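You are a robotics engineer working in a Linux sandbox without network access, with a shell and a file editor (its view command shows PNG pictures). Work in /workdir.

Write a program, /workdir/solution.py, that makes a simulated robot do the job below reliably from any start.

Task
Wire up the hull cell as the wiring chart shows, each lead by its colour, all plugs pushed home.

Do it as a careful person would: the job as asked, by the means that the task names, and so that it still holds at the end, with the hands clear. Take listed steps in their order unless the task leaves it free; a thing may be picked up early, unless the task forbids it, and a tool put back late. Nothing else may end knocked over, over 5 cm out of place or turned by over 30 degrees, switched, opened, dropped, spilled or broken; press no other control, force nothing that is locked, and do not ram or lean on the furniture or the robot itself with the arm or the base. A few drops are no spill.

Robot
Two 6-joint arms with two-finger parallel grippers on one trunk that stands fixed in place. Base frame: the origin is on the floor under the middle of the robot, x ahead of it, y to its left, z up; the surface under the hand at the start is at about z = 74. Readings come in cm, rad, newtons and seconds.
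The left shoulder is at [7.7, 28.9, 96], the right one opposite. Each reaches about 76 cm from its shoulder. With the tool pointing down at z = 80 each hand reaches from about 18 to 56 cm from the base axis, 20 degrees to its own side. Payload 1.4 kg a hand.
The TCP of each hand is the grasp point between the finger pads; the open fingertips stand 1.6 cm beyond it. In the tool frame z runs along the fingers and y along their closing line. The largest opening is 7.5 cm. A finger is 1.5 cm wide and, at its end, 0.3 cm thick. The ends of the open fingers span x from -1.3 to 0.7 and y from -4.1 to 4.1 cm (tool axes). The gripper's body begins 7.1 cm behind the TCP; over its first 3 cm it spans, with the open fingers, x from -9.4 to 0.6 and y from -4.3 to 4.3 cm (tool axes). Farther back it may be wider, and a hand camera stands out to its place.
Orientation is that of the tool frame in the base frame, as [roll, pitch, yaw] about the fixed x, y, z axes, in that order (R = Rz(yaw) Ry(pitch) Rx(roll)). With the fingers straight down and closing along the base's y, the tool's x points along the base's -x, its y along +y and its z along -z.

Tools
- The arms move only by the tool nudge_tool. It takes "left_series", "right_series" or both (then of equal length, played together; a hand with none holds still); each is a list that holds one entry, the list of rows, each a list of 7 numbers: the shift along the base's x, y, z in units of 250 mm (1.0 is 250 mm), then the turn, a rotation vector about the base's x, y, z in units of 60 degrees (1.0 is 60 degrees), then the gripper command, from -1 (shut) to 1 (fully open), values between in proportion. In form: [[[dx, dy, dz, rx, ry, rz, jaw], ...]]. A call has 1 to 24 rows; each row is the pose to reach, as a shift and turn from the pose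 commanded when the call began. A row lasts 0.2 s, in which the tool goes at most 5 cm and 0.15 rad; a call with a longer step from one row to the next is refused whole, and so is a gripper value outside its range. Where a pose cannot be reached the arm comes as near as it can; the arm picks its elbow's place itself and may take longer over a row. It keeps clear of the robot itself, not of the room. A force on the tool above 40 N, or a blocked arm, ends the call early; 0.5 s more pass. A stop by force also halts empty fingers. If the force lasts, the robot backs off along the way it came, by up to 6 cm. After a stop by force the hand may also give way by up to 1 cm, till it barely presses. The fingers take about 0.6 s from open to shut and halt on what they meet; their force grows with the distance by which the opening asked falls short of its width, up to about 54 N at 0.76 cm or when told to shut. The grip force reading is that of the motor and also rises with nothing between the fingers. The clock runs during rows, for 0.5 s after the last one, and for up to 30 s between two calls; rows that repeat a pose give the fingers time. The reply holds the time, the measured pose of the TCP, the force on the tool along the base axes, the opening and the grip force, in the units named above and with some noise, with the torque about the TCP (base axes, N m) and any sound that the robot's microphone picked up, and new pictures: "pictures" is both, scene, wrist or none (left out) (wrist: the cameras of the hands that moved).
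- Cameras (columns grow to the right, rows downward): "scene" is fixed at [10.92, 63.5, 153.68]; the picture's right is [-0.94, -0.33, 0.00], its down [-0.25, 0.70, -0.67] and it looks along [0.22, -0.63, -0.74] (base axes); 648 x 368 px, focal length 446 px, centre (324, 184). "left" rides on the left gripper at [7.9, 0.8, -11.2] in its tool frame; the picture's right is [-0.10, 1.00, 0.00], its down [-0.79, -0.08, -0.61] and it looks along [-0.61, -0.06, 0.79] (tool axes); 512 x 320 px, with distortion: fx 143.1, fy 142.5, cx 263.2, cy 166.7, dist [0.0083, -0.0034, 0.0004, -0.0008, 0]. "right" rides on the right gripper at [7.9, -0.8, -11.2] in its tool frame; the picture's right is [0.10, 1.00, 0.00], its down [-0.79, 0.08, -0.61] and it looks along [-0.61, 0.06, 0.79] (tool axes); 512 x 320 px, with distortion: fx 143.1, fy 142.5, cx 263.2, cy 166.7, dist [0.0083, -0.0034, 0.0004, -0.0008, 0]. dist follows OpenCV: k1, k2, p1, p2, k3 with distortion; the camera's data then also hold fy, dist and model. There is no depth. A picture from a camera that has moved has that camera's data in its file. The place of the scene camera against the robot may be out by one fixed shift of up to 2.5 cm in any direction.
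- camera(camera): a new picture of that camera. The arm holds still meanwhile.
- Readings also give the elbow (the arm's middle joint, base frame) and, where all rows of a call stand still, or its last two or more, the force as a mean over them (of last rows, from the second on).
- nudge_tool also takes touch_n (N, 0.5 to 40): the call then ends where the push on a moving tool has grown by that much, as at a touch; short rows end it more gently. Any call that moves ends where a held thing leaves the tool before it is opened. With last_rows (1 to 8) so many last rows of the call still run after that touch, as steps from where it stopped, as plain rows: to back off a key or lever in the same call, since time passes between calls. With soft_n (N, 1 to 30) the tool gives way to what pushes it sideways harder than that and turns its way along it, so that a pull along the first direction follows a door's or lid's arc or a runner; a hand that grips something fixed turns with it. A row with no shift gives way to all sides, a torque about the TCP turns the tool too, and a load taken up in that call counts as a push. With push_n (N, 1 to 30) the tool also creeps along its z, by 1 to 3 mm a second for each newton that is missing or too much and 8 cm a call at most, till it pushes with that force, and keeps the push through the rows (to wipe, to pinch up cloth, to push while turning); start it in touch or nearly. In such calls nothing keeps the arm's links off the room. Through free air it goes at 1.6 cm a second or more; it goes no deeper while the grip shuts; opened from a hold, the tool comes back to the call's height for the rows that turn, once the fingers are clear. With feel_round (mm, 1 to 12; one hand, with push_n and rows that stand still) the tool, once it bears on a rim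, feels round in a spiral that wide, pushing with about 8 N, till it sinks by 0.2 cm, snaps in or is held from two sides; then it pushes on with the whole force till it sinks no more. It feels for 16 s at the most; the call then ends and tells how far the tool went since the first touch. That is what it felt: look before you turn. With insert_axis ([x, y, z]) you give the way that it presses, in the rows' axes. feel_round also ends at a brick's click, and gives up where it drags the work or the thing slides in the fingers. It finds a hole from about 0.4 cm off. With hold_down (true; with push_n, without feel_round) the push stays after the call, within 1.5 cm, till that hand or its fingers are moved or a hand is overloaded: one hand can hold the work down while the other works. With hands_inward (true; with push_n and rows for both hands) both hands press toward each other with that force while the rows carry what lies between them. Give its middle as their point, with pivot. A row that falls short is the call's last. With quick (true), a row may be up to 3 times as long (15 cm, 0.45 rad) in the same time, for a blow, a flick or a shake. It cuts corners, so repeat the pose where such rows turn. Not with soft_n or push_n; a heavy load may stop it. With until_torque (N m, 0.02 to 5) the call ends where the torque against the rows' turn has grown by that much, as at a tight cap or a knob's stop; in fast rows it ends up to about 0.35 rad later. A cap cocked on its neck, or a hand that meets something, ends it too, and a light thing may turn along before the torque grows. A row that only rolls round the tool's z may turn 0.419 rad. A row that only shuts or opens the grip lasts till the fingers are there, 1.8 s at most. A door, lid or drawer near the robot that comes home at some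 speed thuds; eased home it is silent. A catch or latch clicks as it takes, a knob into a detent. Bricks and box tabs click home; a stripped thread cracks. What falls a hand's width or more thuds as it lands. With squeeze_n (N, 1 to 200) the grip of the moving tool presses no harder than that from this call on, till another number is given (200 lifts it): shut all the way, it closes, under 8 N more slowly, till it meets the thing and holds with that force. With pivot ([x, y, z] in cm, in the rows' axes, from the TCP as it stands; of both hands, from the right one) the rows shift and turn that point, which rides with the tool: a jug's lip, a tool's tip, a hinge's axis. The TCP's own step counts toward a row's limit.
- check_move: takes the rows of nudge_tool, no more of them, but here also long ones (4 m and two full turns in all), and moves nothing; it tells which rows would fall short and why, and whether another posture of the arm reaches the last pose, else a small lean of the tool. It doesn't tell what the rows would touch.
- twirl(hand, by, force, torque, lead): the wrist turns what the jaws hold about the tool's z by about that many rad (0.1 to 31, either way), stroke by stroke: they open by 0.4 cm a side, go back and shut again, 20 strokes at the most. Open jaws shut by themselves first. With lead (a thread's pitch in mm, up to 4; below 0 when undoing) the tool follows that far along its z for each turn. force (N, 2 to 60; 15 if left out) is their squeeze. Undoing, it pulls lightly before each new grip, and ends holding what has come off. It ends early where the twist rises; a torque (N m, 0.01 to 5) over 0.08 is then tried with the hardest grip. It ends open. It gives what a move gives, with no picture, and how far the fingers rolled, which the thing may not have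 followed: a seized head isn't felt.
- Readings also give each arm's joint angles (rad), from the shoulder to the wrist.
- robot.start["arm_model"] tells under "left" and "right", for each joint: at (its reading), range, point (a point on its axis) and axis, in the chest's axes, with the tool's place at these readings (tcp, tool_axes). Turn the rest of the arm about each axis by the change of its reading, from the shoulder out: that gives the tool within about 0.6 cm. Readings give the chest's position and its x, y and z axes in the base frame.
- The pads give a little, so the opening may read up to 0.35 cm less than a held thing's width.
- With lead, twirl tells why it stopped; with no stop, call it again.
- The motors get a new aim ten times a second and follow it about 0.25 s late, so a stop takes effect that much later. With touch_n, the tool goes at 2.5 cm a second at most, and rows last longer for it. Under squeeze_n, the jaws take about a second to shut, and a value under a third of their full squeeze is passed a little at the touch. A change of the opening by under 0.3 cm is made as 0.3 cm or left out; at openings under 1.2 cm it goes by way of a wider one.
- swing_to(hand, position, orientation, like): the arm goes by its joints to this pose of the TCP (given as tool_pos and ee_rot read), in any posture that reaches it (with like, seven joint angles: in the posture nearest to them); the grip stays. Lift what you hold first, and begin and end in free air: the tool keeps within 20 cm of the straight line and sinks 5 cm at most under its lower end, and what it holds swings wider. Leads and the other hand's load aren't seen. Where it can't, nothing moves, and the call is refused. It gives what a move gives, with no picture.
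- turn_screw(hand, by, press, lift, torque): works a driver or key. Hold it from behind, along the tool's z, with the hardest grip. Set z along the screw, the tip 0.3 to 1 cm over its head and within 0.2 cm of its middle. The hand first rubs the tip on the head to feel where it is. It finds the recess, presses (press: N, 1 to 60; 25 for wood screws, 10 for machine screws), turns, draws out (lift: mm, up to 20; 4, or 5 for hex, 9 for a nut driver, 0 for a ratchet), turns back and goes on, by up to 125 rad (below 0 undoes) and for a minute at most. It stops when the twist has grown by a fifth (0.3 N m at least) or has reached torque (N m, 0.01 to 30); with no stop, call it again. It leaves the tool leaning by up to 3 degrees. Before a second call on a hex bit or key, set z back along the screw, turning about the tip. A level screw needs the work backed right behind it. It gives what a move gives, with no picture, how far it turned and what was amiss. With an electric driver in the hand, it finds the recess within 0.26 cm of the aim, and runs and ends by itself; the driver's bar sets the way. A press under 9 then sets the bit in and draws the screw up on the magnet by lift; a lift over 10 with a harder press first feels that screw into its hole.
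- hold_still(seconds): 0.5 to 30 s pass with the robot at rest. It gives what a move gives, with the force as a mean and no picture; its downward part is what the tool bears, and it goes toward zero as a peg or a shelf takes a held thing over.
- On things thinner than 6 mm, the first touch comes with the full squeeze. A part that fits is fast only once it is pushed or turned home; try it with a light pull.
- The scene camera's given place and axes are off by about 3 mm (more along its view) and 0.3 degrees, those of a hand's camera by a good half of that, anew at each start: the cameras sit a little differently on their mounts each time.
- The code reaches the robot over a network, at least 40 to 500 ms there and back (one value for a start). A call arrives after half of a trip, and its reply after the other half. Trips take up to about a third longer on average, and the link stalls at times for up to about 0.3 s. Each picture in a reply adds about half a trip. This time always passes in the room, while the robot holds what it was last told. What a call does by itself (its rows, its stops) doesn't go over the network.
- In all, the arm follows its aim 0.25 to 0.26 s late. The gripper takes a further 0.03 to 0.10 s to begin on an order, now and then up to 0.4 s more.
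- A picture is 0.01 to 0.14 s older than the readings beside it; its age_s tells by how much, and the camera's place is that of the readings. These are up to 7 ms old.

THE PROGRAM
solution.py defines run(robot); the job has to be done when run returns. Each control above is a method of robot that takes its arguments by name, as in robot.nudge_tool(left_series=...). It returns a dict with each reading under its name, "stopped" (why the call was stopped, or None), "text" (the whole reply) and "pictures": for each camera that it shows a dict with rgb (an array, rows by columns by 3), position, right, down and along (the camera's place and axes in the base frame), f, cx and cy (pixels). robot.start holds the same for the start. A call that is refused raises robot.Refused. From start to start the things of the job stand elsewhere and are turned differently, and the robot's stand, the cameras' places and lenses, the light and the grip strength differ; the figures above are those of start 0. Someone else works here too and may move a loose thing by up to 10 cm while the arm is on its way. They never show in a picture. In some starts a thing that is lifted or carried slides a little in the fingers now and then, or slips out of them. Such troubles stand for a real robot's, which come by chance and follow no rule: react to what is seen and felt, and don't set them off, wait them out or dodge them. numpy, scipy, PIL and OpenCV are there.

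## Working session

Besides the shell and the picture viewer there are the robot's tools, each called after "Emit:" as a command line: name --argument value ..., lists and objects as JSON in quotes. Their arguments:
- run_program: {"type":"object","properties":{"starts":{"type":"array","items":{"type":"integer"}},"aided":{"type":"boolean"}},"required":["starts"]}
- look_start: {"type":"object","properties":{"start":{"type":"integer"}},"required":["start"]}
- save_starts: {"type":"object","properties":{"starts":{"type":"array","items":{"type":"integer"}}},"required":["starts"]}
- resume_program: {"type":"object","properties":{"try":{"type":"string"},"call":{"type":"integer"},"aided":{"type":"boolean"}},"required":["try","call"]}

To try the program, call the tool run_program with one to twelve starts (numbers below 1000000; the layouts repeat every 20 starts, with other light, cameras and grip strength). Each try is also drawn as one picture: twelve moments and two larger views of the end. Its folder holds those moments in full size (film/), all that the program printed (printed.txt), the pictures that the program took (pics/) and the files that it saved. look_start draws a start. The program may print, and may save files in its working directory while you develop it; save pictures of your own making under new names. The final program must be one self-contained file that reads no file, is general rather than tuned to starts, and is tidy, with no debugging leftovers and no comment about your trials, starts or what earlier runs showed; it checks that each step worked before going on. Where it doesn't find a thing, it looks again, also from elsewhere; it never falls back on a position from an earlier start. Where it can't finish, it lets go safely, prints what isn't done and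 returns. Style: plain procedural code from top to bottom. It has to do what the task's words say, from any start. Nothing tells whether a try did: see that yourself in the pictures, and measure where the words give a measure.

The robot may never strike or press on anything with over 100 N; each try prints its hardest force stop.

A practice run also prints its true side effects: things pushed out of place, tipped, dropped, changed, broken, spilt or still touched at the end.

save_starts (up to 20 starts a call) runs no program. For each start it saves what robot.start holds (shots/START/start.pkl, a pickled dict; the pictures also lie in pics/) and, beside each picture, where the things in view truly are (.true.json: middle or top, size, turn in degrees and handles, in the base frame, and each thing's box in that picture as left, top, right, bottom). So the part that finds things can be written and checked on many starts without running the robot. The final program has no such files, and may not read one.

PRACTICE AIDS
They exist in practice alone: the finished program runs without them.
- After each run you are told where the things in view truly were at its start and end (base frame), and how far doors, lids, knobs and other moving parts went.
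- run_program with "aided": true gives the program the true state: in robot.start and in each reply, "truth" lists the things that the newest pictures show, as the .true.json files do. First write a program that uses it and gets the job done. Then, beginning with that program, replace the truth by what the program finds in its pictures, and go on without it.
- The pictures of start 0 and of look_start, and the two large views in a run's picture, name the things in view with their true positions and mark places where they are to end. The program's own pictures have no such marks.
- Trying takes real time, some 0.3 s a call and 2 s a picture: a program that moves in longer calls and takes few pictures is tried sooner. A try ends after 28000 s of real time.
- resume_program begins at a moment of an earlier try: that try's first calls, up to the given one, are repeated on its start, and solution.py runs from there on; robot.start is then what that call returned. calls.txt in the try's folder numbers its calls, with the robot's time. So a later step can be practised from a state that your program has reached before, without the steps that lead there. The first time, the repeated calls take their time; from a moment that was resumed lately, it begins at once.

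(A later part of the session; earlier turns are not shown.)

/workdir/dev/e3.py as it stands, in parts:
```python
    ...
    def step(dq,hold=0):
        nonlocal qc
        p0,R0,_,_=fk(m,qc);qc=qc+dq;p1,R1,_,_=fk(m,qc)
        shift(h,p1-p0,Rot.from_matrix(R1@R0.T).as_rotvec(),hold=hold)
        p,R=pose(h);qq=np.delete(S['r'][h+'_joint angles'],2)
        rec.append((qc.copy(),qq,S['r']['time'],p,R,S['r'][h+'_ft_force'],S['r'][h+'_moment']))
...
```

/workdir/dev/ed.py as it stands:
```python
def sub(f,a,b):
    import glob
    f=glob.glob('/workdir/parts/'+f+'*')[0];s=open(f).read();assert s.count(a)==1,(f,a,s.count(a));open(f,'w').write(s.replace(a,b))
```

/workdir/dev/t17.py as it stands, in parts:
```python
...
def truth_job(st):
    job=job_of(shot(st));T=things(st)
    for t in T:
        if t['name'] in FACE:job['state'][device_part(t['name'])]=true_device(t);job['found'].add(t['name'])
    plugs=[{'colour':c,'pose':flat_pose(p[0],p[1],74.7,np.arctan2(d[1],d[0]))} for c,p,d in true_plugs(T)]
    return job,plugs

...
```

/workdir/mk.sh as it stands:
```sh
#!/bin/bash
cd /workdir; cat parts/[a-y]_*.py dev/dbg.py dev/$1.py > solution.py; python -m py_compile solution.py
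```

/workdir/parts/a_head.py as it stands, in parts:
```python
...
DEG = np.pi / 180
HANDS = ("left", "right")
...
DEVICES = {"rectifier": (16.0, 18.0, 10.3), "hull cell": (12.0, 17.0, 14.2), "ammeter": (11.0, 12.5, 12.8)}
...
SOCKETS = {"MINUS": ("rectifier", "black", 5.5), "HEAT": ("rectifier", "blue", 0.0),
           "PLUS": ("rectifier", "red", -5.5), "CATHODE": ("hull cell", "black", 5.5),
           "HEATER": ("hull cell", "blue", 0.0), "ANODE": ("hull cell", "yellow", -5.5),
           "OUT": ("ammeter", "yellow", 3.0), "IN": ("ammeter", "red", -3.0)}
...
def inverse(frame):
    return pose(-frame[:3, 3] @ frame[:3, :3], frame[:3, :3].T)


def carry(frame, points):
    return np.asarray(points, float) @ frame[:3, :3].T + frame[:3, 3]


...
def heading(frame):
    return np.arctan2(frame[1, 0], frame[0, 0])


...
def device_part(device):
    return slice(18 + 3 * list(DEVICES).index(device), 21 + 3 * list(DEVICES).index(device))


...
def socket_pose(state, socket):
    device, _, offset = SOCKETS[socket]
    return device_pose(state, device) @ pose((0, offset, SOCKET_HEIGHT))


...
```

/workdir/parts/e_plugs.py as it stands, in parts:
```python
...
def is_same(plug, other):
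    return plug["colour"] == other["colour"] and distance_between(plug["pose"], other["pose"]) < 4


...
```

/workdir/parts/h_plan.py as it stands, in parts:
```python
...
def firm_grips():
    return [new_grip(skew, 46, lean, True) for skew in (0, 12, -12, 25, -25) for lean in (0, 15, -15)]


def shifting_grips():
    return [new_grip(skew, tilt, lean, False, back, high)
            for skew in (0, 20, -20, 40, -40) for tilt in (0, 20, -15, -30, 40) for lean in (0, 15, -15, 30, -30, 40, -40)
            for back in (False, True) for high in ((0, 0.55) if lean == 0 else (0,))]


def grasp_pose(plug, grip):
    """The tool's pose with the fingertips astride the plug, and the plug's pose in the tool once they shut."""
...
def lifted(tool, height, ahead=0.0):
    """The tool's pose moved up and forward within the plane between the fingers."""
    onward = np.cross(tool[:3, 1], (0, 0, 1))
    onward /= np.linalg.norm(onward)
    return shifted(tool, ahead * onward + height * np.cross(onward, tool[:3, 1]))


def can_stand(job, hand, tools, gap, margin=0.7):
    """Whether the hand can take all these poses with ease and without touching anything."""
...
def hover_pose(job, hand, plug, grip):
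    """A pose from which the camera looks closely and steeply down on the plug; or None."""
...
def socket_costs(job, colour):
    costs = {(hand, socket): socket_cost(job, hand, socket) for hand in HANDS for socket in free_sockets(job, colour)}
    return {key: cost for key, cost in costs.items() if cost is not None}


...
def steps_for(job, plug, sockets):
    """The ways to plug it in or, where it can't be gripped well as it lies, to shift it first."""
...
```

```bash
cd /workdir; cat parts/i_pick.py parts/j_insert.py parts/k_run.py
```

```text
# ---------------------------------------------------------------- picking a plug up and putting it down

def touch_down(job, hand, tool):
    """Lower the fingertips gently from just above till they rest on the table."""
    arm = job["arms"][hand]
    joints = joints_for(job, hand, tool, arm["joints"], 0)
    if joints is None:
        raise Trouble("a pose is out of reach")
    shake(job, hand, joints + arm["droop"], 15, 9)


def go_to_plug(job, step):
    """See the plug from close by. Returns the step as it is best done then, or None if this hand is not to do it."""
    hand, plug = step["hand"], step["plug"]
    park(job, OTHER[hand])
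    job["arms"][hand]["opening"] = step["grip"]["opening"]
    if distance_between(tool_pose(job, hand), step["hover"]) > 4:
        rise(job, hand)
    travel(job, hand, step["hover"])
    forget(job, plug)
    found = [other for other in note_plugs(job, look(job, hand)) if other["colour"] == plug["colour"]]
    if not any(is_same(other, plug) for other in found):
        job["decoys"].append(plug)
    near = min(found, key=lambda other: other["range"], default=None)
    if near is None or near["range"] > CLOSE:
        return None
    steps = steps_for(job, near, socket_costs(job, plug["colour"]))
    best = min(steps, key=lambda step: step["cost"] + 1.5 * (step["hand"] != hand), default=None)
    return best if best and best["hand"] == hand else None


def see_lying(job, hand, plug):
    """The plug's pose as seen with the fingertips just above it."""
    view = without_shadows(look(job, hand))
    shifts = itertools.product([0], np.arange(-0.9, 0.91, 0.3), np.arange(-0.6, 0.61, 0.3))
    start = best_start(view, plug["colour"], plug["pose"], shifts, view["covers"])
    close = fit_plug(view, plug["colour"], start, plug["doubt"] + doubt(0.1, 0.3, 0.25, 0.02, 0.02, 0.03), view["covers"])
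    note("close", close and (close["share"], (inverse(plug["pose"]) @ close["pose"])[:3, 3], close["pose"][:3, 3]))
    if close is None or close["share"] < 0.35:
        forget(job, plug)
        raise Trouble("the plug isn't where it was")
    return close["pose"]


def pick(job, step):
    """Take the plug that the hand hovers over, and lift it."""
    hand, plug, grip = step["hand"], step["plug"], step["grip"]
    arm, tool = job["arms"][hand], grasp_pose(plug["pose"], grip)[0]
    above = 2.0 + grip["opening"] / 2 * abs(np.sin(grip["lean"]))
    arm["opening"] = grip["opening"]
    travel(job, hand, lifted(tool, 5))
    slide(job, hand, lifted(tool, above + 0.2))
    tool, held = grasp_pose(see_lying(job, hand, plug), grip)
    settle(job, hand, lifted(tool, above), 0.3)
    touch_down(job, hand, lifted(tool, 0.0 if grip["high"] else -0.25))
    error = difference(tool, tool_pose(job, hand))[:3]
    set_fingers(job, hand, 0)
    forget(job, plug)
    say("gripped", error, arm["gap"], job["reply"][hand + "_grip_force"])
    if not 1.0 < arm["gap"] < (1.55 if grip["firm"] else 1.75):
        set_fingers(job, hand, grip["opening"])
        raise Trouble("the fingers didn't shut on the plug alone")
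    along = (tool @ held)[:3, 0] @ error
    arm["held"] = {"colour": plug["colour"], "grip": held @ pose((along, 0, 0)), "anchor": anchor_of(job, plug["colour"]),
                   "range": LEAD_LENGTH[plug["colour"]] - 4, "from": tool}
    job["leads"][plug["colour"]]["searches"] = 0
    rise(job, hand, 83 if grip["firm"] else 81)
    check_hold(job, hand)


def check_hold(job, hand):
    if job["arms"][hand]["gap"] < 0.9:
        raise Trouble("the plug has slipped out")


def see_held(job, view):
    """Measure how the held plug sits in the fingers."""
    held = job["arms"][view["hand"]]["held"]
    frame, fits = view["tool"] @ held["grip"], []
    start = best_start(view, held["colour"], frame, [(0, 0, lift) for lift in np.arange(-0.9, 0.61, 0.15)], [])
    across = 0.01 if held["colour"] == "black" else 0.06    # black doesn't show against the fingers
    for pitch in (0, 12 * DEG, -12 * DEG):
        fit = fit_plug(view, held["colour"], start @ pose((0, 0, 0), turn((0, pitch, 0))), doubt(0.1, across, 0.2, 0.02, 0.06, 0.02), [])
        if fit:
            fits.append((fit["share"] - 0.5 * abs(pitch), fit["pose"]))
    if not fits:
        raise Trouble("the held plug is not to be seen")
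    change = inverse(frame) @ max(fits, key=lambda fit: fit[0])[1]
    say("held", np.array([fit[0] for fit in fits]), change[:3, 3], turn_vector(change[:3, :3]) / DEG)
    held["grip"] = held["grip"] @ change


def put_down(job, hand, tool):
    """Lay the held plug on the table with the hand at this pose."""
    arm = job["arms"][hand]
    travel(job, hand, lifted(tool, 5))
    check_hold(job, hand)
    slide(job, hand, lifted(tool, 1.8))
    touch_down(job, hand, lifted(tool, 0.1))
    set_fingers(job, hand, 3.2)
    job["leads"][arm["held"]["colour"]]["lost at"] = tool[:2, 3]
    arm["held"] = None
    slide(job, hand, lifted(tool, 9))
    note_plugs(job, look(job, hand))


# ---------------------------------------------------------------- pushing a plug home

def plugging_pose(job, hand, socket, place):
    """The tool's pose when the held plug lies along the socket's axis, at place from its seat."""
    return seated_pose(job, socket) @ pose(place) @ inverse(job["arms"][hand]["held"]["grip"])


def pin_place(job, hand, socket):
    """How far the held plug's pin is from where it is when seated, in the device's axes."""
    plug = inverse(seated_pose(job, socket)) @ tool_pose(job, hand) @ job["arms"][hand]["held"]["grip"]
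    return carry(plug, (BODY + PIN, 0, 0)) - (BODY + PIN, 0, 0)


def press(job, hand, socket, place, force, rows=12):
    """Aim the joints so that with the pin at place they give just that force, and the plug stays straight."""
    arm = job["arms"][hand]
    joints = joints_for(job, hand, plugging_pose(job, hand, socket, place), arm["joints"], 0)
    if joints is None:
        raise Trouble("the socket is out of reach")
    tool, slope = jacobian(arm, joints)
    force, lever = seated_pose(job, socket)[:3, :3] @ force, carry(tool @ arm["held"]["grip"], (BODY, 0, 0)) - tool[:3, 3]
    torque = slope.T @ np.r_[force, np.cross(lever, force)] / 100
    shake(job, hand, joints + arm["droop"] + torque / STIFFNESS, rows, 2)
    check_hold(job, hand)
    return pin_place(job, hand, socket)


def loosen_device(job, device, shift, swing):
    """Allow for the device having moved by about this much."""
    part = device_part(device)
    job["covariance"][part, part] += doubt(shift, shift, swing)


def sight_socket(job, hand, socket):
    """Look at the socket; if it isn't where it was, search for its device."""
    device = SOCKETS[socket][0]
    view = look(job, hand)
    if socket not in view["sighting"][3]:
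        loosen_device(job, device, 0.7, 5 * DEG)
        view["sighting"] = sight_sockets(job, view)
    if socket not in view["sighting"][3] and search_device(view, device) is not None:
        loosen_device(job, device, 6, 20 * DEG)
        view["sighting"] = sight_sockets(job, view, [device])
    return view


def line_up(job, hand, socket):
    """Bring the pin just before the socket, seeing both in one picture on the way."""
    if pin_place(job, hand, socket)[0] > -3 and np.linalg.norm(pin_place(job, hand, socket)) < 4:
        slide(job, hand, plugging_pose(job, hand, socket, (-6.4, 0, 0)))
    rings = set()
    for side in (0, 0, 4, -4):
        before = seated_pose(job, socket)
        if np.linalg.norm(pin_place(job, hand, socket) - (-6.4, side, 0)) > 2:
            travel(job, hand, plugging_pose(job, hand, socket, (-6.5, side, 3)))
        slide(job, hand, plugging_pose(job, hand, socket, (-6.4, side, -0.5 - 1.2 * bool(rings))))
        check_hold(job, hand)
        view = sight_socket(job, hand, socket)
        see_held(job, view)
        rings = set(view["sighting"][3]) | {None}
        if rings & set(sockets_of(SOCKETS[socket][0])) and distance_between(before, seated_pose(job, socket)) < 1.5:
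            break
    else:
        raise Trouble("the socket is not to be seen")
    settle(job, hand, plugging_pose(job, hand, socket, (-PIN - 1.2, 0, -2.0)), 0.5)
    view = look(job, hand)
    see_held(job, view)
    say("lined up", socket in rings, socket in view["sighting"][3], len(view["sighting"][3]))
    settle(job, hand, plugging_pose(job, hand, socket, (-PIN - 1.0, 0, 0)), 0.25)


def likeliest_spot(tried, spread):
    """Where the hole most likely is, given where the pin has stood on the panel."""
    spots = np.array(list(itertools.product(np.arange(-0.7, 0.71, 0.05), repeat=2)))
    chance = np.exp(-0.5 * ((spots / spread) ** 2).sum(1))
    for spot in tried:
        chance *= 1 - 0.9 * np.exp(-0.5 * ((spots - spot) ** 2).sum(1) / 0.15 ** 2)
    return spots[chance.argmax()]


def has_snapped(job):
    return "snap" in str(job["reply"].get("heard"))


def find_hole(job, hand, socket):
    """Rub the pin lightly over the panel till a firmer push makes it sink in.

    Returns how deep the panel's face lies if it did, or else None.
    """
    tried, target, lead, face = [], np.zeros(2), np.zeros(2), np.inf
    place = press(job, hand, socket, (0.3 - PIN, 0, 0), (1, 0, 0))
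    for _ in range(12):
        lead = np.clip(lead + 0.6 * (target - place[1:]), -0.6, 0.6)
        place = press(job, hand, socket, (place[0] + 0.2, *(target + lead)), (1, 0, 0))
        pushed = press(job, hand, socket, place + (0.2, 0, 0), (10, 0, 0), 8)
        face = min(face, place[0])
        note("rub", target, lead, place, pushed)
        if pushed[0] - face > 0.5:
            say("entered", len(tried), place, pushed)
            return face
        tried.append(place[1:])
        target = likeliest_spot(tried, 0.2)
    return None


def push_home(job, hand, socket, face):
    """Push harder and harder till the plug snaps in. Bearing down as well keeps a light device from sliding."""
    start = place = pin_place(job, hand, socket)
    for force in (13, 17, 20, 23, 26, 29, 32, 35, 38):
        if has_snapped(job) or not 0.35 + force / 60 < place[0] - face + 0.1 < 2.6:
            break
        place = press(job, hand, socket, (place[0] + 0.2, *start[1:]), (force, 0, -min(force - 9, 14)), 6)
        note("push", force, place)
    say("snap" if has_snapped(job) else "NO snap", force, place[0] - face)
    return has_snapped(job)


def plug_in(job, hand, socket):
    """Carry the held plug to the socket, push it home and let go of it."""
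    arm = job["arms"][hand]
    for _ in range(2):
        line_up(job, hand, socket)
        face = find_hole(job, hand, socket)
        home = face is not None and push_home(job, hand, socket, face)
        loosen_device(job, SOCKETS[socket][0], 0.1, 0.7 * DEG)
        place = press(job, hand, socket, pin_place(job, hand, socket) - (0.3, 0, 0), (0, 0, 0), 6)
        if home:
            set_fingers(job, hand, 3.0)
            arm["held"] = None
            job["plugged"].add(socket)
            slide(job, hand, shifted(tool_pose(job, hand), seated_pose(job, socket)[:3, :3] @ (-3, 0, 5)))
            return
        for force in (6, 9, 12, 15):
            if face is not None and place[0] > face - 0.3:
                place = press(job, hand, socket, place - (0.3, 0, 0), (-force, 0, 0), 6)
    raise Trouble("the plug won't go in")


# ---------------------------------------------------------------- the job

def free_hand(job, hand):
    """After a step that failed: lay down what the hand still holds, and lift the hand clear."""
    arm = job["arms"][hand]
    for last in (False, False, True):
        try:
            tool = tool_pose(job, hand)
            if arm["held"] and clearance(tool, hand_points(2 * HALF), device_boxes(job)) < 4:
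                slide(job, hand, shifted(tool, (-5, 0, 1)))
            if arm["held"] and arm["gap"] > 0.9 and not last:
                rise(job, hand, 82)
                put_down(job, hand, arm["held"]["from"])
            elif arm["held"]:
                job["leads"][arm["held"]["colour"]]["lost at"] = tool[:2, 3]
                arm["held"] = None
                set_fingers(job, hand, 3.2)
            rise(job, hand)
            return
        except Trouble as trouble:
            print("While freeing the", hand, "hand:", trouble)


def take_step(job, step):
    hand, colour, socket = step["hand"], step["plug"]["colour"], None
    try:
        closer = go_to_plug(job, step)
        if closer is None:
            return
        step = closer
        tell(step)
        place = None if step["socket"] else place_for(job, step)
        pick(job, step)
        mark(job, "picked")
        socket = step["socket"]
        if socket:
            plug_in(job, hand, socket)
            for plug in [plug for plug in job["loose"] if plug["colour"] == colour]:    # the cord has moved it
                forget(job, plug)
        else:
            job["leads"][colour]["shifts"] += 1
            put_down(job, hand, place)
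    except Trouble as trouble:
        say("TROUBLE", trouble)
        job["misses"].append(dict(step, socket=socket))
        free_hand(job, hand)


def check_plugs(job):
    """Look at the plugs in their sockets, and strike out those that are not there."""
    unseen = set(job["plugged"])
    body = np.array(list(itertools.product((-1.3, -0.7, -0.1), (-0.3, 0.3), [0])))
    for (ahead, side), device in itertools.product(((-7, 0), (-9, 7), (-9, -7)), DEVICES):
        if unseen & set(sockets_of(device)):
            frame = device_pose(job["state"], device) @ pose((ahead, side, 14))
            view = look_from(job, hand_for(job, frame[1, 3]), hand_pose(frame[:3, 3], heading(frame), 5 * DEG))
            if view:
                view = without_shadows(dict(view, covers=hand_covers(view)))
                for socket in sorted(unseen):
                    points = carry(seated_pose(job, socket), body)
                    tone = sample(view["tone"][SOCKETS[socket][1]], pixels_of(view, points)).mean()
                    note("check", socket, tone, in_sight(job, view, points, 32).all())
                    if tone > 0.6 and in_sight(job, view, points, 32).all():
                        unseen.remove(socket)
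    job["plugged"] -= unseen
    say("checked", unseen)


def wire_up(job):
    """Plug in lead after lead, searching for a plug wherever one is missing."""
    for _ in range(60):
        mark(job, "step")
        if not leads_in_order(job):
            check_plugs(job)
            if not leads_in_order(job):
                return
        colours = leads_in_order(job)
        missing = [colour for colour in colours if is_missing(job, colour) and job["leads"][colour]["searches"] < 8]
        urgent = colours[0] in missing and job["leads"][colours[0]]["searches"] < 4 and len(free_sockets(job, colours[0])) == 1
        step = None if urgent else plan(job)
        if step:
            tell(step)
            take_step(job, step)
        elif missing:
            say("search", missing, urgent)
            search_table(job, missing[:1] if urgent else missing)
        else:
            return
```

```bash
cd /workdir; cat parts/c_vision.py parts/e_plugs.py; cat dev/ed.py dev/lib.py
```

```text
# ---------------------------------------------------------------- pictures

def new_view(job, hand, picture):
    """A hand camera's picture with its pose and colour maps.

    "tone" is near 1 on a lead's colour whatever the shade; "level" mixes linearly and serves for edges.
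    """
    rgb = picture["rgb"].astype(np.float32)
    grey = rgb.mean(2)
    low, high = np.percentile(grey, (55, 95))
    red, green, blue = np.moveaxis(rgb / np.median(rgb[(grey >= low) & (grey <= high)], axis=0), 2, 0)
    top = np.maximum(np.maximum(red, green), blue)
    level = {"red": red - np.maximum(green, blue), "yellow": np.minimum(red, green) - blue,
             "blue": blue - 0.75 * red - 0.25 * green, "black": 1 - (red + green + blue) / 3}
    tone = {colour: np.clip((level[colour] / (top + 0.08) - floor) / 0.25, 0, 1)
            for colour, floor in (("red", 0.22), ("yellow", 0.2), ("blue", 0.2))}
    tone["black"] = np.clip((0.66 - top) / 0.24, 0, 1) * (1 - np.max(list(tone.values()), axis=0))
    arm, tool = job["arms"][hand], tool_pose(job, hand)
    return {"hand": hand, "lens": picture, "tone": tone, "level": level, "bright": top, "gap": arm["gap"],
            "green": (green - red) / (top + 0.08), "tool": tool, "camera": tool @ arm["mount"]}


def without_shadows(view):
    """The view with only what is narrow, grey and darker than its surroundings counted as black."""
    smooth = cv2.GaussianBlur(view["bright"], (0, 0), 1) + 1e-3
    ground, darkest = cv2.morphologyEx(smooth, cv2.MORPH_CLOSE, np.ones((31, 31))), cv2.erode(smooth, np.ones((11, 11)))
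    narrow = np.clip((0.8 - view["bright"] / ground) / 0.2, 0, 1)
    narrow *= np.clip((0.55 - (view["bright"] - darkest) / (ground - darkest + 1e-3)) / 0.3, 0, 1)
    grey = np.clip((0.22 - cv2.GaussianBlur(view["green"], (0, 0), 1.5)) / 0.1, 0, 1)
    return dict(view, tone=dict(view["tone"], black=view["tone"]["black"] * narrow * grey))


def project(lens, camera, points):
    local = (points - camera[:3, 3]) @ camera[:3, :3]
    depth = np.maximum(local[..., 2], 1e-2)
    a, b = local[..., 0] / depth, local[..., 1] / depth
    k1, k2, p1, p2, k3 = lens["dist"]
    r2 = np.minimum(a * a + b * b, 6)
    scale = 1 + r2 * (k1 + r2 * (k2 + r2 * k3))
    return np.stack([lens["cx"] + lens["f"] * (a * scale + 2 * p1 * a * b + p2 * (r2 + 2 * a * a)),
                     lens["cy"] + lens["fy"] * (b * scale + 2 * p2 * a * b + p1 * (r2 + 2 * b * b))], -1)


def pixels_of(view, points):
    return project(view["lens"], view["camera"], points)


def rays_of(view, pixels):
    """Base frame directions through pixels, scaled to unit depth."""
    lens = view["lens"]
    matrix = np.array([[lens["f"], 0, lens["cx"]], [0, lens["fy"], lens["cy"]], [0, 0, 1]])
    plain = cv2.undistortPoints(np.asarray(pixels, float)[:, None], matrix, np.asarray(lens["dist"], float))[:, 0]
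    return np.c_[plain, np.ones(len(plain))] @ view["camera"][:3, :3].T


def sample(image, pixels, beyond=0.0):
    return ndimage.map_coordinates(image, [pixels[..., 1], pixels[..., 0]], order=1, cval=beyond)


def outline(pixels):
    return pixels[cv2.convexHull(pixels.astype(np.float32), returnPoints=False).ravel()]


def outlines(view, frame, parts):
    return [outline(pixels_of(view, carry(frame, part))) for part in parts]


def sides(polygon):
    """Each side's length and outward normal."""
    side = np.roll(polygon, -1, 0) - polygon
    length = np.hypot(*side.T) + 1e-9
    return length, np.c_[side[:, 1], -side[:, 0]] / length[:, None]


def outside(polygons, pixels):
    """How far pixels lie outside a union of convex polygons (below 0: inside)."""
    distance = np.full(pixels.shape[:-1], 1e3)
    for polygon in polygons:
        normals = sides(polygon)[1]
        distance = np.minimum(distance, (pixels @ normals.T - (polygon * normals).sum(1)).max(-1))
    return distance


def rim(polygons):
    """Points about a pixel apart round the union of polygons, with their outward normals."""
    points, normals = [], []
    for polygon in polygons:
        length, normal = sides(polygon)
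        ends = np.cumsum(length)
        spots = np.linspace(0, ends[-1], int(np.clip(ends[-1], 16, 200)), endpoint=False)
        side = np.searchsorted(ends, spots)
        back = (ends[side] - spots) / length[side]
        points.append(polygon[side] * back[:, None] + np.roll(polygon, -1, 0)[side] * (1 - back[:, None]))
        normals.append(normal[side])
    points, normals = np.vstack(points), np.vstack(normals)
    free = outside(polygons, points + normals) > 0.3
    return points[free], normals[free]


def edges_near(view, colour, polygons, covers, reach):
    """Where the colour ends, within reach of the polygons' rim and clear of the covers."""
    points, normals = rim(polygons)
    steps = np.arange(-reach - 1, reach + 1.01, 0.5)
    profile = sample(view["level"][colour], points[:, None] + normals[:, None] * steps[:, None], np.nan)
    fall = np.nan_to_num(profile[:, :-2] - profile[:, 2:])
    best = fall[:, 1:-1].argmax(1) + 1
    before, peak, after = (fall[np.arange(len(fall)), best + k] for k in (-1, 0, 1))
    offset = steps[best + 1] + 0.25 * (after - before) / np.maximum(2 * peak - before - after, 1e-6)
    edges = points + normals * offset[:, None]
    good = (peak >= np.maximum(before, after)) & (peak > 0.035)
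    good &= sample(view["tone"][colour], edges - 1.5 * normals) > 0.3
    good &= sample(view["tone"][colour], edges + 2 * normals, 1.0) < (0.9 if colour == "black" else 0.6)
    return edges[good & (np.minimum(outside(covers, edges), outside(covers, edges + 1.5 * normals)) > 1)]


def fit_outline(view, colour, shape, guess, prior, covers, reaches=(2.5, 1.5, 1.5)):
    """Fit the numbers that shape() turns into polygons to the colour's edges; prior is their covariance.

    Returns the numbers, their covariance and how many edge points agree, or None.
    """
    guess, root = np.r_[guess, -0.6], block_diag(np.linalg.cholesky(prior), 0.25)    # the last: blur, in pixels
    change = np.zeros(len(guess))

    def misfit(change):
        numbers = guess + root @ change
        error = (outside(shape(numbers[:-1]), edges) - numbers[-1]) / 0.4
        return np.r_[error / (1 + error ** 2) ** 0.35, change]

    for reach in reaches:
        edges = edges_near(view, colour, shape((guess + root @ change)[:-1]), covers, reach)
        if len(edges) < 6:
            return None
        result = least_squares(misfit, change, method="lm", xtol=1e-3, ftol=1e-3, max_nfev=100)
        change = result.x
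    covariance = root @ np.linalg.inv(result.jac.T @ result.jac) @ root.T
    agree = int((np.abs(result.fun[:len(edges)]) < 1.1).sum())
    return (guess + root @ change)[:-1], covariance[:-1, :-1], agree
# ---------------------------------------------------------------- finding the plugs

def device_boxes(job):
    return [(device_pose(job["state"], device), (0, -width / 2, 0), (depth, width / 2, height))
            for device, (depth, width, height) in DEVICES.items() if device in job["found"]]


def free_sockets(job, colour):
    return [socket for socket in CHART[colour] if socket not in job["plugged"]]


def in_sight(job, view, spots, limit):
    """Which spots the picture shows, from no farther than limit."""
    eye, free = view["camera"][:3, 3], np.ones(view["bright"].shape, np.float32)
    for polygon in view["covers"]:
        cv2.fillConvexPoly(free, polygon.round().astype(np.int32), 0)
    distance = np.linalg.norm(spots - eye, axis=-1)
    seen = (sample(cv2.erode(free, np.ones((7, 7))), pixels_of(view, spots)) > 0.9) & (distance < limit)
    seen &= (spots - eye) @ view["camera"][:3, 2] > 0.35 * distance
    for box in device_boxes(job) + [SLAB]:
        seen &= ~box_hides(eye, spots, box)
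    return seen


def cord_behind(view, colour, frame):
    """How clearly a cord of the colour leads away from the sleeve, from 0 to 1."""
    bends, bearings = np.meshgrid(np.linspace(-0.25, 0.25, 11), np.linspace(-0.5, 0.5, 15))
    angles = bearings.reshape(-1, 1) + bends.reshape(-1, 1) * np.arange(6)
    along = np.stack([-np.cos(angles), np.sin(angles), 0 * angles], -1)
    line = np.cumsum(along, 1) - (BODY + SLEEVE, 0, 0.3)
    across = np.cross((0, 0, 0.9), along)
    level = view["level"][colour]
    middle, left, right = (sample(level, pixels_of(view, carry(frame, line + side * across)), np.nan) for side in (0, 1, -1))
    ridge = (middle - np.maximum(left, right)) / max(0.7 * sample(level, pixels_of(view, frame[None, :3, 3]))[0], 0.1)
    ridge = np.minimum(ridge, 2 * sample(view["tone"][colour], pixels_of(view, carry(frame, line))))
    return np.nan_to_num(np.clip(ridge, -0.3, 1), nan=0.35).mean(1).max()


def match_plug(view, colour, spot, yaws):
    """The score and pose of the plug lying near spot that best matches the picture."""
    eye, tone, best = view["camera"][:3, 3], view["tone"][colour], (-1, None)
    scale = view["lens"]["f"] / ((spot - eye) @ view["camera"][:3, 2])
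    shifts = np.array(list(itertools.product(np.arange(-0.6, 0.61, 0.2), repeat=2))) * scale
    body = np.array(list(itertools.product((-1.2, -0.4, 0.4, 1.2), (-0.45, 0.45), (-0.45, 0.45))))
    neck = np.array([(-BODY - 0.4, 0, 0), (-BODY - 0.8, 0, 0), (-BODY - SLEEVE, 0, 0)])
    for yaw in yaws:
        frame = flat_pose(*spot, yaw)
        points, normals = rim(outlines(view, frame, plug_shape()))
        around = (points + normals * max(0.3 * scale, 1.5))[::len(points) // 30 + 1]
        around = around[outside(view["covers"], around) > 2]
        if len(around) > 8:
            inside, sleeve = (sample(tone, pixels_of(view, carry(frame, part)) + shifts[:, None]).mean(1)
                              for part in (body, neck))
            score = 0.8 * inside + 0.2 * sleeve - sample(tone, around + shifts[:, None]).mean(1)
            ray = rays_of(view, [pixels_of(view, spot) + shifts[score.argmax()]])[0]
            frame = flat_pose(*(eye + ray * (spot[2] - eye[2]) / ray[2]), yaw)
            best = max(best, (score.max() + 0.3 * cord_behind(view, colour, frame), frame), key=lambda entry: entry[0])
    return best


def fit_plug(view, colour, frame, prior, covers, reaches=(2.5, 1.5, 1.5)):
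    """Refine a plug's pose; prior is the covariance of its shifts and turns, about its own axes."""
    def moved(numbers):
        return frame @ pose(numbers[:3], turn(numbers[3:]))

    fit = fit_outline(view, colour, lambda numbers: outlines(view, moved(numbers), plug_shape()),
                      np.zeros(6), prior, covers, reaches)
    if fit is None:
        return None
    points = rim(outlines(view, moved(fit[0]), plug_shape()))[0]
    points = points[((points > 3) & (points + 4 < view["bright"].shape[::-1])).all(1)]
    return {"colour": colour, "pose": moved(fit[0]), "doubt": fit[1], "view": view,
            "range": np.linalg.norm(frame[:3, 3] - view["camera"][:3, 3]),
            "share": fit[2] / max((outside(covers, points) > 2.5).sum(), 12)}


def best_start(view, colour, frame, shifts, covers):
    """The plug's pose after whichever of the shifts, in its own axes, lays its outline best round the colour."""
    def score(start):
        points, normals = rim(outlines(view, start, plug_shape()))
        free = outside(covers, points + 2 * normals) > 1
        inner, outer = (sample(view["tone"][colour], (points + step * normals)[free]) for step in (-1.5, 2))
        return (inner - outer).sum() / max(free.sum(), 12)

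    return max((frame @ pose(shift) for shift in shifts), key=score)


def plugs_in(view, colour, spots, seen):
    """The plugs of a colour that lie at any of the seen spots, which form a grid over the table."""
    tone = sample(view["tone"][colour], pixels_of(view, spots))
    heap = cv2.GaussianBlur(tone, (0, 0), 2.4)
    peak = heap - cv2.GaussianBlur(tone, (0, 0), 8)
    seen = seen & (heap > 0.55) & (peak > 0.25) & (peak >= ndimage.maximum_filter(peak, 13))
    plugs = []
    for spot in spots[seen][np.argsort(-peak[seen])][:8]:
        score, frame = match_plug(view, colour, spot, np.arange(0, 360, 15) * DEG)
        plug = None
        if score > 0.65:
            plug = fit_plug(view, colour, frame, doubt(0.6, 0.6, 0.2, 0.05, 0.06, 0.2), view["covers"])
        note("plug", colour, spot, score, plug and plug["share"], plug and cord_behind(view, colour, plug["pose"]), plug and plug["pose"][:3, 3], plug and heading(plug["pose"]) / DEG, plug and plug["range"])
        if plug and plug["share"] > 0.5 and cord_behind(view, colour, plug["pose"]) > 0.25:
            if all(distance_between(plug["pose"], other["pose"]) > 1.2 for other in plugs):
                plugs.append(plug)
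    return plugs


def note_plugs(job, view):
    """Bring the list of loose plugs up to date, and return those that the view shows."""
    view = without_shadows(view)
    spots = np.stack(np.meshgrid(np.arange(13, 66, 0.25), np.arange(-60, 65, 0.25), TABLE + HALF, indexing="ij"), -1)[:, :, 0]
    seen = in_sight(job, view, spots, 34)
    found = [plug for colour in CHART if free_sockets(job, colour) for plug in plugs_in(view, colour, spots, seen)
             if plug["range"] < CLOSE or not any(is_same(plug, decoy) for decoy in job["decoys"])]
    job["loose"] = found + [old for old in job["loose"] if not any(is_same(old, plug) for plug in found)
                            and not in_sight(job, view, old["pose"][None, :3, 3], CLOSE)[0]]
    return found


def is_same(plug, other):
    return plug["colour"] == other["colour"] and distance_between(plug["pose"], other["pose"]) < 4


def forget(job, plug):
    job["loose"] = [other for other in job["loose"] if other is not plug]
    job["leads"][plug["colour"]]["lost at"] = plug["pose"][:2, 3]


def sub(f,a,b):
    import glob
    f=glob.glob('/workdir/parts/'+f+'*')[0];s=open(f).read();assert s.count(a)==1,(f,a,s.count(a));open(f,'w').write(s.replace(a,b))
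import glob,pickle,sys,types,numpy as np,cv2
np.set_printoptions(precision=2,suppress=True,linewidth=200)
src=''.join(open(f).read() for f in sorted(glob.glob('/workdir/parts/[a-y]_*.py')))
def note(*a):pass
exec(compile(src,'parts','exec'),globals())
def load(run): return pickle.load(open(glob.glob(f'/workdir/runs/{run}*/log.pkl')[0],'rb'))
def job_of(start): return new_job(types.SimpleNamespace(start=start))
def shot(i): return pickle.load(open(f'/workdir/shots/{i}/start.pkl','rb'))
def draw(view,polys,pts=(),box=None,s=5,size=50,gamma=.8):
    P=np.vstack(polys) if len(polys) else None
    if box is None:c=P.mean(0).astype(int);box=(c[0]-size,c[1]-size*3//4,c[0]+size,c[1]+size*3//4)
    x0,y0,x1,y1=box
    a=cv2.copyMakeBorder(view['lens']['rgb'][...,::-1].copy(),200,200,200,200,0)[y0+200:y1+200,x0+200:x1+200]
    a=cv2.resize((255*(a/255.)**gamma).astype(np.uint8),None,fx=s,fy=s,interpolation=cv2.INTER_CUBIC)
    for p in polys:cv2.polylines(a,[np.round(((p-[x0,y0]+.5)*s-.5)*8).astype(np.int32)],True,(0,255,0),1,cv2.LINE_AA,3)
    for p in pts:cv2.circle(a,tuple(np.round((p-[x0,y0]+.5)*s-.5).astype(int).tolist()),1,(255,0,255),-1)
    return np.ascontiguousarray(a[::-1,::-1])
def label(a,t):cv2.putText(a,t,(3,13),0,.45,(255,0,255),1);return a
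def sheet(ims,cols,f='/workdir/tmp/a.png'):
    ims=list(ims)
    while len(ims)%cols:ims.append(ims[0]*0)
    cv2.imwrite(f,np.vstack([np.hstack(ims[i:i+cols]) for i in range(0,len(ims),cols)]))
from kin import things
FACE={'rectifier':8,'hull cell':6,'ammeter':5.5}
def true_device(t):
    a=np.radians(t['yaw']+90);return np.array([t['centre'][0]-FACE[t['name']]*np.cos(a),t['centre'][1]-FACE[t['name']]*np.sin(a),wrapped(a)])
def true_plugs(T):
    out=[]
    for t in T:
        if 'plug' in t['name']:
            c=t['name'].split()[0];ld=[l for l in T if l['name']==c+' lead']
            if not ld:continue
            e=min(np.array(ld[0]['corners']),key=lambda e:np.linalg.norm(e-t['centre']));d=np.array(t['centre'])-e;d/=np.linalg.norm(d)
            out.append((c,np.array(t['centre'])-.1*d,d))
    return out
```

```bash
cd /workdir/dev; python t18.py 7; cat > t19.py <<'E'
from t17 import *
job,plugs=truth_job(7)
for d in DEVICES: print(d,job['state'][device_part(d)])
for p in plugs:print(p['colour'],p['pose'][:2,3],heading(p['pose'])/DEG)
p=[p for p in plugs if p['colour']=='black' and p['pose'][1,3]>0][0]
for plugged in (set(),{'HEAT','HEATER'}):
  job['plugged']=plugged
  for h in HANDS:
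    c=[0,0,0];L=[]
    for g in shifting_grips()+firm_grips():
        t=grasp_pose(p['pose'],g)[0]
        if can_stand(job,h,[t],g['opening']):
            c[0]+=1;L.append([round(g[k]/DEG) for k in('skew','tilt','lean')]+[g['back']])
            if can_stand(job,h,[t,lifted(t,5)],g['opening']):
                c[1]+=1
                if hover_pose(job,h,p['pose'],g) is not None:c[2]+=1
    print(plugged,h,c,L[:20])
E
python t19.py; cat ../parts/d_devices.py
```

```text
7  blu>Ls:HEA blu<L[-12,46,-15]:HEA bla>Rs:CAT yel<R:ANO yel>Rs:OUT red<L:PLU red>R[0,0,0]->33,-20,-66 red>R:IN STUCK 5s
rectifier [54.01 20.58  0.05]
hull cell [55.3  -0.71  0.03]
ammeter [ 54.22 -17.22  -0.09]
black [ 42.02 -26.3 ] -100.88552705465875
black [51.18 20.  ] 77.00538320808347
blue [ 49.1 -16.8] -92.12109639666149
blue [50.5 30.4] 87.87890360333851
red [ 28.91 -20.3 ] -96.34019174590993
red [36.39 34.4 ] 83.41805534482205
yellow [ 35.  -24.5] -90.0
yellow [37.58 14.4 ] 79.11447294534126
set() left [53, 52, 52] [[0, 0, 30, True], [0, 0, 40, True], [0, 0, -40, False], [0, 20, -15, False], [0, 20, 30, True], [0, 20, -30, False], [0, 20, 40, True], [0, 20, -40, False], [0, -15, 30, True], [0, -15, 40, True], [0, -15, -40, False], [0, -30, 15, True], [0, -30, 30, True], [0, -30, 40, True], [0, 40, -15, False], [0, 40, -30, False], [0, 40, 40, True], [0, 40, -40, False], [20, 0, 30, True], [20, 0, -30, False]]
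set() right [13, 13, 9] [[0, 40, -15, False], [0, 40, -30, False], [0, 40, -40, False], [20, 20, -40, False], [20, 40, -30, False], [20, 40, -40, False], [-20, 40, -30, False], [-20, 40, -40, False], [40, 0, 40, True], [40, 20, -40, False], [0, 46, -15, False], [-12, 46, -15, False], [-25, 46, -15, False]]
{'HEATER', 'HEAT'} left [0, 0, 0] []
{'HEATER', 'HEAT'} right [0, 0, 0] []
# ---------------------------------------------------------------- finding the sockets

def hand_covers(view):
    """The parts of a picture that the camera's own gripper hides."""
    rail = np.array(list(itertools.product((-9.4, 1.5), (-4.6, 4.6), (-7.0, -10.0))))
    return outlines(view, view["tool"], finger_shape(view["gap"]) + [rail])


def finger_offset(view):
    """How far the fingertips show to one side of where they are expected; None if they don't stand out."""
    parts = finger_shape(view["gap"])
    fit = fit_outline(view, "black", lambda shift: outlines(view, view["tool"] @ pose((*shift, 0)), parts[:2]),
                      np.zeros(2), doubt(0.3, 0.3), outlines(view, view["tool"], parts[2:]), (4, 2.5, 1.5))
    return fit[0][1] if fit and fit[2] > 40 else None


def plug_covers(view, frames):
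    return [polygon for frame in frames if carry(inverse(view["camera"]), frame[:3, 3])[2] > 3.5
            for polygon in outlines(view, frame, plug_shape())]


def ring_match(view, colour, inner, outer):
    """How much more of the colour there is at the inner pixels than at the outer ones."""
    return sample(view["tone"][colour], inner).mean(-1) - sample(view["tone"][colour], outer).mean(-1)


def search_device(view, device):
    """The pose in which the device's panel best matches the picture, or None."""
    rings = [SOCKETS[socket][1:] for socket in sockets_of(device)]
    seeds = []
    for colour, offset in rings:
        if colour != "black":
            smooth = cv2.GaussianBlur(view["tone"][colour], (0, 0), 3)
            rows, columns = np.nonzero((smooth > 0.3) & (smooth >= ndimage.maximum_filter(smooth, 5)))
            if len(rows):
                rays = rays_of(view, np.c_[columns, rows])
                spots = (view["camera"][:3, 3] + rays[:, None] * np.geomspace(8, 55, 50)[:, None]).reshape(-1, 3)
                spots = spots[(np.abs(spots[:, 2] - TABLE - SOCKET_HEIGHT) < 4) & (np.abs(spots[:, 0] - 50) < 20)]
                for yaw in np.arange(-48, 49, 8) * DEG:
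                    middle = spots - offset * np.array([-np.sin(yaw), np.cos(yaw), 0])
                    seeds.append(np.c_[middle, np.full(len(spots), yaw)])
    if not sum(map(len, seeds)):
        return None

    def score(guesses):
        left = np.c_[-np.sin(guesses[:, 3]), np.cos(guesses[:, 3]), np.zeros(len(guesses))]

        def pixels(spots):
            return pixels_of(view, guesses[:, None, :3] + left[:, None] * spots[:, 1:2] + spots * (0, 0, 1))

        matches = [ring_match(view, colour, pixels(circle(0, 0.65, 8) + (0, offset, 0)),
                              pixels(circle(0, 1.5, 8) + (0, offset, 0))) for colour, offset in rings]
        panel = np.array([(0, offset + side, -1.5) for _, offset in rings for side in (-2.2, 2.2)])
        dark = sample(view["tone"]["black"], pixels(panel), 0.5).mean(-1)
        return (np.min(matches, axis=0) + np.mean(matches, axis=0)) / 2 - (1 - dark if device == "ammeter" else dark) / 2

    guesses = np.vstack(seeds)
    scatter = np.random.default_rng(0).normal(size=(1, 100, 4)) * (0.25, 0.25, 0.15, 3 * DEG)
    for keep in (20, 5, 2):
        best = guesses[np.argsort(-score(guesses))[:keep]]
        guesses = np.vstack([best, (best[:, None] + scatter).reshape(-1, 4)])
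    scores = score(guesses)
    note("search", device, scores.max())
    x, y, z, yaw = guesses[scores.argmax()]
    return flat_pose(x, y, z - SOCKET_HEIGHT, yaw) if scores.max() > 0.55 else None


def measure_ring(view, socket, frame, covers, reach):
    """The pixel of a socket's middle, expected at frame, with its covariance; or None."""
    colour, eye = SOCKETS[socket][1], carry(inverse(frame), view["camera"][:3, 3])
    if -eye[0] < 0.45 * np.linalg.norm(eye) or (frame[:3, 3] - view["camera"][:3, 3]) @ view["camera"][:3, 2] < 4:
        return None
    middle = pixels_of(view, frame[:3, 3])
    edge, inner, outer = (pixels_of(view, carry(frame, circle(0, radius, 24))) for radius in (RING_RADIUS, 0.65, 1.45))
    size = np.array(view["bright"].shape[::-1])
    if (outer < 0).any() or (outer >= size).any():
        return None
    inner, outer = (points[outside(covers, points) > 1.5] for points in (inner, outer))
    if min(len(inner), len(outer)) < 6:
        return None
    shifts = np.array(list(itertools.product(range(-reach, reach + 1), repeat=2)), float)
    match = ring_match(view, colour, inner + shifts[:, None], outer + shifts[:, None])
    if match.max() < 0.5:
        return None
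    shift = shifts[match > match.max() - 0.05].mean(0)
    fit = fit_outline(view, colour, lambda n: [outline(middle + n[:2] + n[2] * (edge - middle))],
                      np.r_[shift, 1], doubt(2, 2, 0.03), covers)
    if fit is None or abs(fit[0][2] - 1) > 0.2 or fit[2] < max(8, 0.2 * sides(outline(edge))[0].sum()):
        return None
    return middle + fit[0][:2], fit[1][:2, :2] + 0.2 ** 2 * np.eye(2)


def absorb(job, sightings, prior, covariance):
    """Correct the joint offsets and the devices' poses by the ring pixels measured in some pictures.

    Each picture has its own play in the joints. Rings that don't agree with the rest are struck out.
    """
    prior = np.r_[prior, np.zeros(6 * len(sightings))]
    covariance = block_diag(covariance, np.diag(np.tile(SLACK, len(sightings)) ** 2))
    state = np.r_[job["state"], prior[27:]]

    def predict(state):
        pixels = []
        for (hand, joints, lens, rings), slack in zip(sightings, state[27:].reshape(-1, 6)):
            camera = true_pose(job, hand, joints + slack, state) @ job["arms"][hand]["mount"]
            pixels += [project(lens, camera, socket_pose(state, socket)[:3, 3]) for socket in rings]
        return np.concatenate(pixels)

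    while entries := [(rings, socket) for *_, rings in sightings for socket in rings]:
        seen = np.concatenate([rings[socket][0] for rings, socket in entries])
        noise = block_diag(*[rings[socket][1] for rings, socket in entries])
        for _ in range(3):
            expected = predict(state)
            slope = np.array([predict(state + 1e-4 * row) - expected for row in np.eye(len(state))]).T / 1e-4
            surprise = seen - expected + slope @ (state - prior)
            weight = np.linalg.inv(slope @ covariance @ slope.T + noise)
            state = prior + covariance @ slope.T @ weight @ surprise
        misfit = (np.abs(weight @ surprise) / np.sqrt(np.diag(weight))).reshape(-1, 2).max(1)
        note("absorb", [e[1] for e in entries], misfit.round(1))
        if misfit.max() < 4.5:
            job["state"], job["arms"][sightings[-1][0]]["slack"] = state[:27], state[-6:]
            job["covariance"] = (covariance - covariance @ slope.T @ weight @ slope @ covariance)[:27, :27]
            return
        rings, socket = entries[misfit.argmax()]
        del rings[socket]


def place_device(job, device, frame):
    """Take frame as the device's rough pose and forget what was known of it."""
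    part = device_part(device)
    job["state"][part] = frame[0, 3], frame[1, 3], heading(frame)
    job["covariance"][part, :] = job["covariance"][:, part] = 0
    job["covariance"][part, part] = np.diag([10.0, 10.0, 0.5]) ** 2
    job["found"].add(device)


def sight_sockets(job, view, search=()):
    """Measure the free sockets in view and learn from them; the devices named in search may be anywhere."""
    held = job["arms"][view["hand"]]["held"]
    plugs = [seated_pose(job, socket) for socket in job["plugged"]] + ([view["tool"] @ held["grip"]] if held else [])
    covers = hand_covers(view) + plug_covers(view, plugs)
    rings = {}
    for device in DEVICES:
        frame = search_device(view, device) if device in search else None
        if frame is not None and device not in job["found"]:
            place_device(job, device, frame)
        if device in job["found"]:
            frame = device_pose(job["state"], device) if frame is None else frame
            for socket in sockets_of(device):
                spot = frame @ pose((0, SOCKETS[socket][2], SOCKET_HEIGHT))
                ring = None if socket in job["plugged"] else measure_ring(view, socket, spot, covers, 6)
                if ring is not None:
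                    rings[socket] = ring
    arm = job["arms"][view["hand"]]
    sighting = (view["hand"], arm["joints"] + arm["lash"], view["lens"], rings)
    absorb(job, [sighting], job["state"], job["covariance"])
    view["tool"] = tool_pose(job, view["hand"])
    view["camera"] = view["tool"] @ arm["mount"]
    view["covers"] = hand_covers(view) + plug_covers(view, [seated_pose(job, socket) for socket in job["plugged"]])
    return sighting


def seated_pose(job, socket):
    return socket_pose(job["state"], socket) @ pose((-BODY, 0, 0))
```

```bash
cd /workdir/dev; cat > /tmp/e.py <<'E'
import sys;sys.path.insert(0,'/workdir/dev')
from ed import sub
sub('h','''        steps += [dict(step, cost=step["cost"] + price) for step in shifts if step]
    return steps
''','''        steps += [dict(step, cost=step["cost"] + price) for step in shifts if step]
    return [dict(step, sockets=sockets) for step in steps]


def clearing_steps(job, step):
    """The ways to shift a plug that would be hard to get at once the step's socket is taken."""
    return [clearing for plug in job["loose"]
            if step["socket"] and plug is not step["plug"] and is_under(job, plug["pose"], step["socket"])
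            and sum(is_same(miss["plug"], plug) for miss in job["misses"]) < 3 for clearing in steps_for(job, plug, {})]


def is_under(job, frame, socket):
    ahead, side, _ = carry(inverse(socket_pose(job["state"], socket)), frame[:3, 3])
    return ahead > -9 and abs(side) < 5
''')
sub('h','''        if steps:
            return min(steps, key=lambda step: step["cost"])
''','''        if steps:
            best = min(steps, key=lambda step: step["cost"])
            return min(clearing_steps(job, best), key=lambda step: step["cost"], default=best)
''')
sub('h','''and slack > 9:''','''and slack > 9 and not any(is_under(job, frame, socket) for socket in SOCKETS):''')
sub('i','''steps = steps_for(job, near, socket_costs(job, plug["colour"]))''','''steps = steps_for(job, near, step["sockets"])''')
E
python /tmp/e.py; python t18.py
```

```text
0  bla>L:CAT bla<L[0,0,0]->39,31,82 bla<L:MIN blu<Ls:HEA blu>L:HEA yel<R:ANO yel>L:OUT red<R[25,46,15]:PLU red>L[-12,46,-15]:IN 2s
1  blu>Rs:HEA blu<Ls:HEA bla>L:CAT bla<L[0,0,0]->39,25,107 bla<Ls:MIN red<L:PLU red>R[0,0,0]->36,-22,-71 red>R:IN yel<R:ANO yel>Rs:OUT 2s
2  blu<R:HEA blu>R:HEA bla>L:CAT bla<Ls:MIN yel<R:ANO yel>L:OUT red<R:PLU red>R[0,0,30]->27,-32,-94 red>Rs:IN 2s
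3  bla>L[12,46,15]:CAT bla<L[0,0,0]->36,31,82 blu<L[-20,-30,0]->36,31,88 bla<L:MIN blu<L:HEA blu>L:HEA yel<R:ANO yel>L:OUT red<L:PLU red>L:IN 3s
4  blu>Rs:HEA blu<Ls:HEA bla>L:CAT bla<L:MIN yel<R:ANO yel>Rs:OUT red<Ls:PLU red>R[25,46,-15]:IN 0s
5  blu>L:HEA blu<Ls:HEA yel<L:ANO yel>Rs:OUT bla>L:CAT bla<Ls:MIN red<L:PLU red>R[0,0,0]->30,-19,-60 red>R:IN 1s
6  blu<R:HEA blu>R:HEA bla>L:CAT bla<R:MIN yel<R:ANO yel>Rs:OUT red<R:PLU red>R:IN 0s
7  blu>Ls:HEA bla<L[0,20,-15]->45,20,77 blu<L[-12,46,-15]:HEA bla<L:MIN bla>Rs:CAT yel<R:ANO yel>Rs:OUT red<L:PLU red>R[0,0,0]->33,-20,-66 red>R:IN 1s
8  blu<L:HEA blu>L[0,46,15]:HEA bla<L:MIN bla>L:CAT yel<L:ANO yel>L[0,46,-15]:OUT red<L:PLU red>L:IN 0s
9  blu>R:HEA blu<Ls:HEA bla>R:CAT bla<Ls:MIN yel<R:ANO yel>R:OUT red<R:PLU red>R[25,46,-15]:IN 0s
10  blu<L[0,0,0]->42,26,90 bla<Ls:MIN bla>R[-20,-30,15]->42,-10,-77 bla>L:CAT blu<Ls:HEA blu>Rs:HEA yel<R:ANO yel>Rs:OUT red<L:PLU red>R[25,46,-15]:IN 2s
11  blu>L:HEA blu<L[-25,46,-15]:HEA bla>L:CAT bla<Ls:MIN yel<R:ANO yel>L:OUT red<Ls:PLU red>R[25,46,-15]:IN 0s
12  blu<L:HEA blu>L[12,46,15]:HEA bla>L:CAT bla<L[0,46,-15]:MIN yel<R:ANO yel>Rs:OUT red<R:PLU red>R[0,0,0]->27,-32,-92 red>Rs:IN 1s
13  blu<Ls:HEA blu>R[0,-30,15]->36,-16,-92 blu>L:HEA bla>L:CAT bla<L:MIN yel<R:ANO yel>L:OUT red<Ls:PLU red>L:IN 1s
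14  blu<L:HEA blu>L:HEA bla<L:MIN bla>L:CAT yel<R:ANO yel>L:OUT red<L:PLU red>L:IN 1s
15  blu>R:HEA blu<R[-12,46,-15]:HEA bla>L:CAT bla<Ls:MIN yel<R:ANO yel>R:OUT red<R:PLU red>Rs:IN 0s
16  blu>L:HEA blu<L[-25,46,-15]:HEA bla<Ls:MIN bla>L:CAT yel<R:ANO yel>L:OUT red<L:PLU red>L:IN 0s
17  blu>L:HEA blu<Ls:HEA bla<L:MIN bla>L:CAT yel<R:ANO yel>L:OUT red<L:PLU red>R[0,0,-30]->27,-28,-97 red>Rs:IN 2s
18  bla>L:CAT blu<L[0,0,0]->42,18,98 bla<Ls:MIN blu<Ls:HEA blu>Rs:HEA red<Ls:PLU red>R:IN yel<R:ANO yel>R[25,46,-15]:OUT 1s
19  blu<L:HEA blu>Ls:HEA bla>L:CAT bla<L[-25,46,-15]:MIN yel<R:ANO yel>L:OUT red<L:PLU red>R[0,0,0]->33,-22,-67 red>R:IN 1s
```

```bash
cd /workdir; ./mk.sh full
```

```text
(no output)
```

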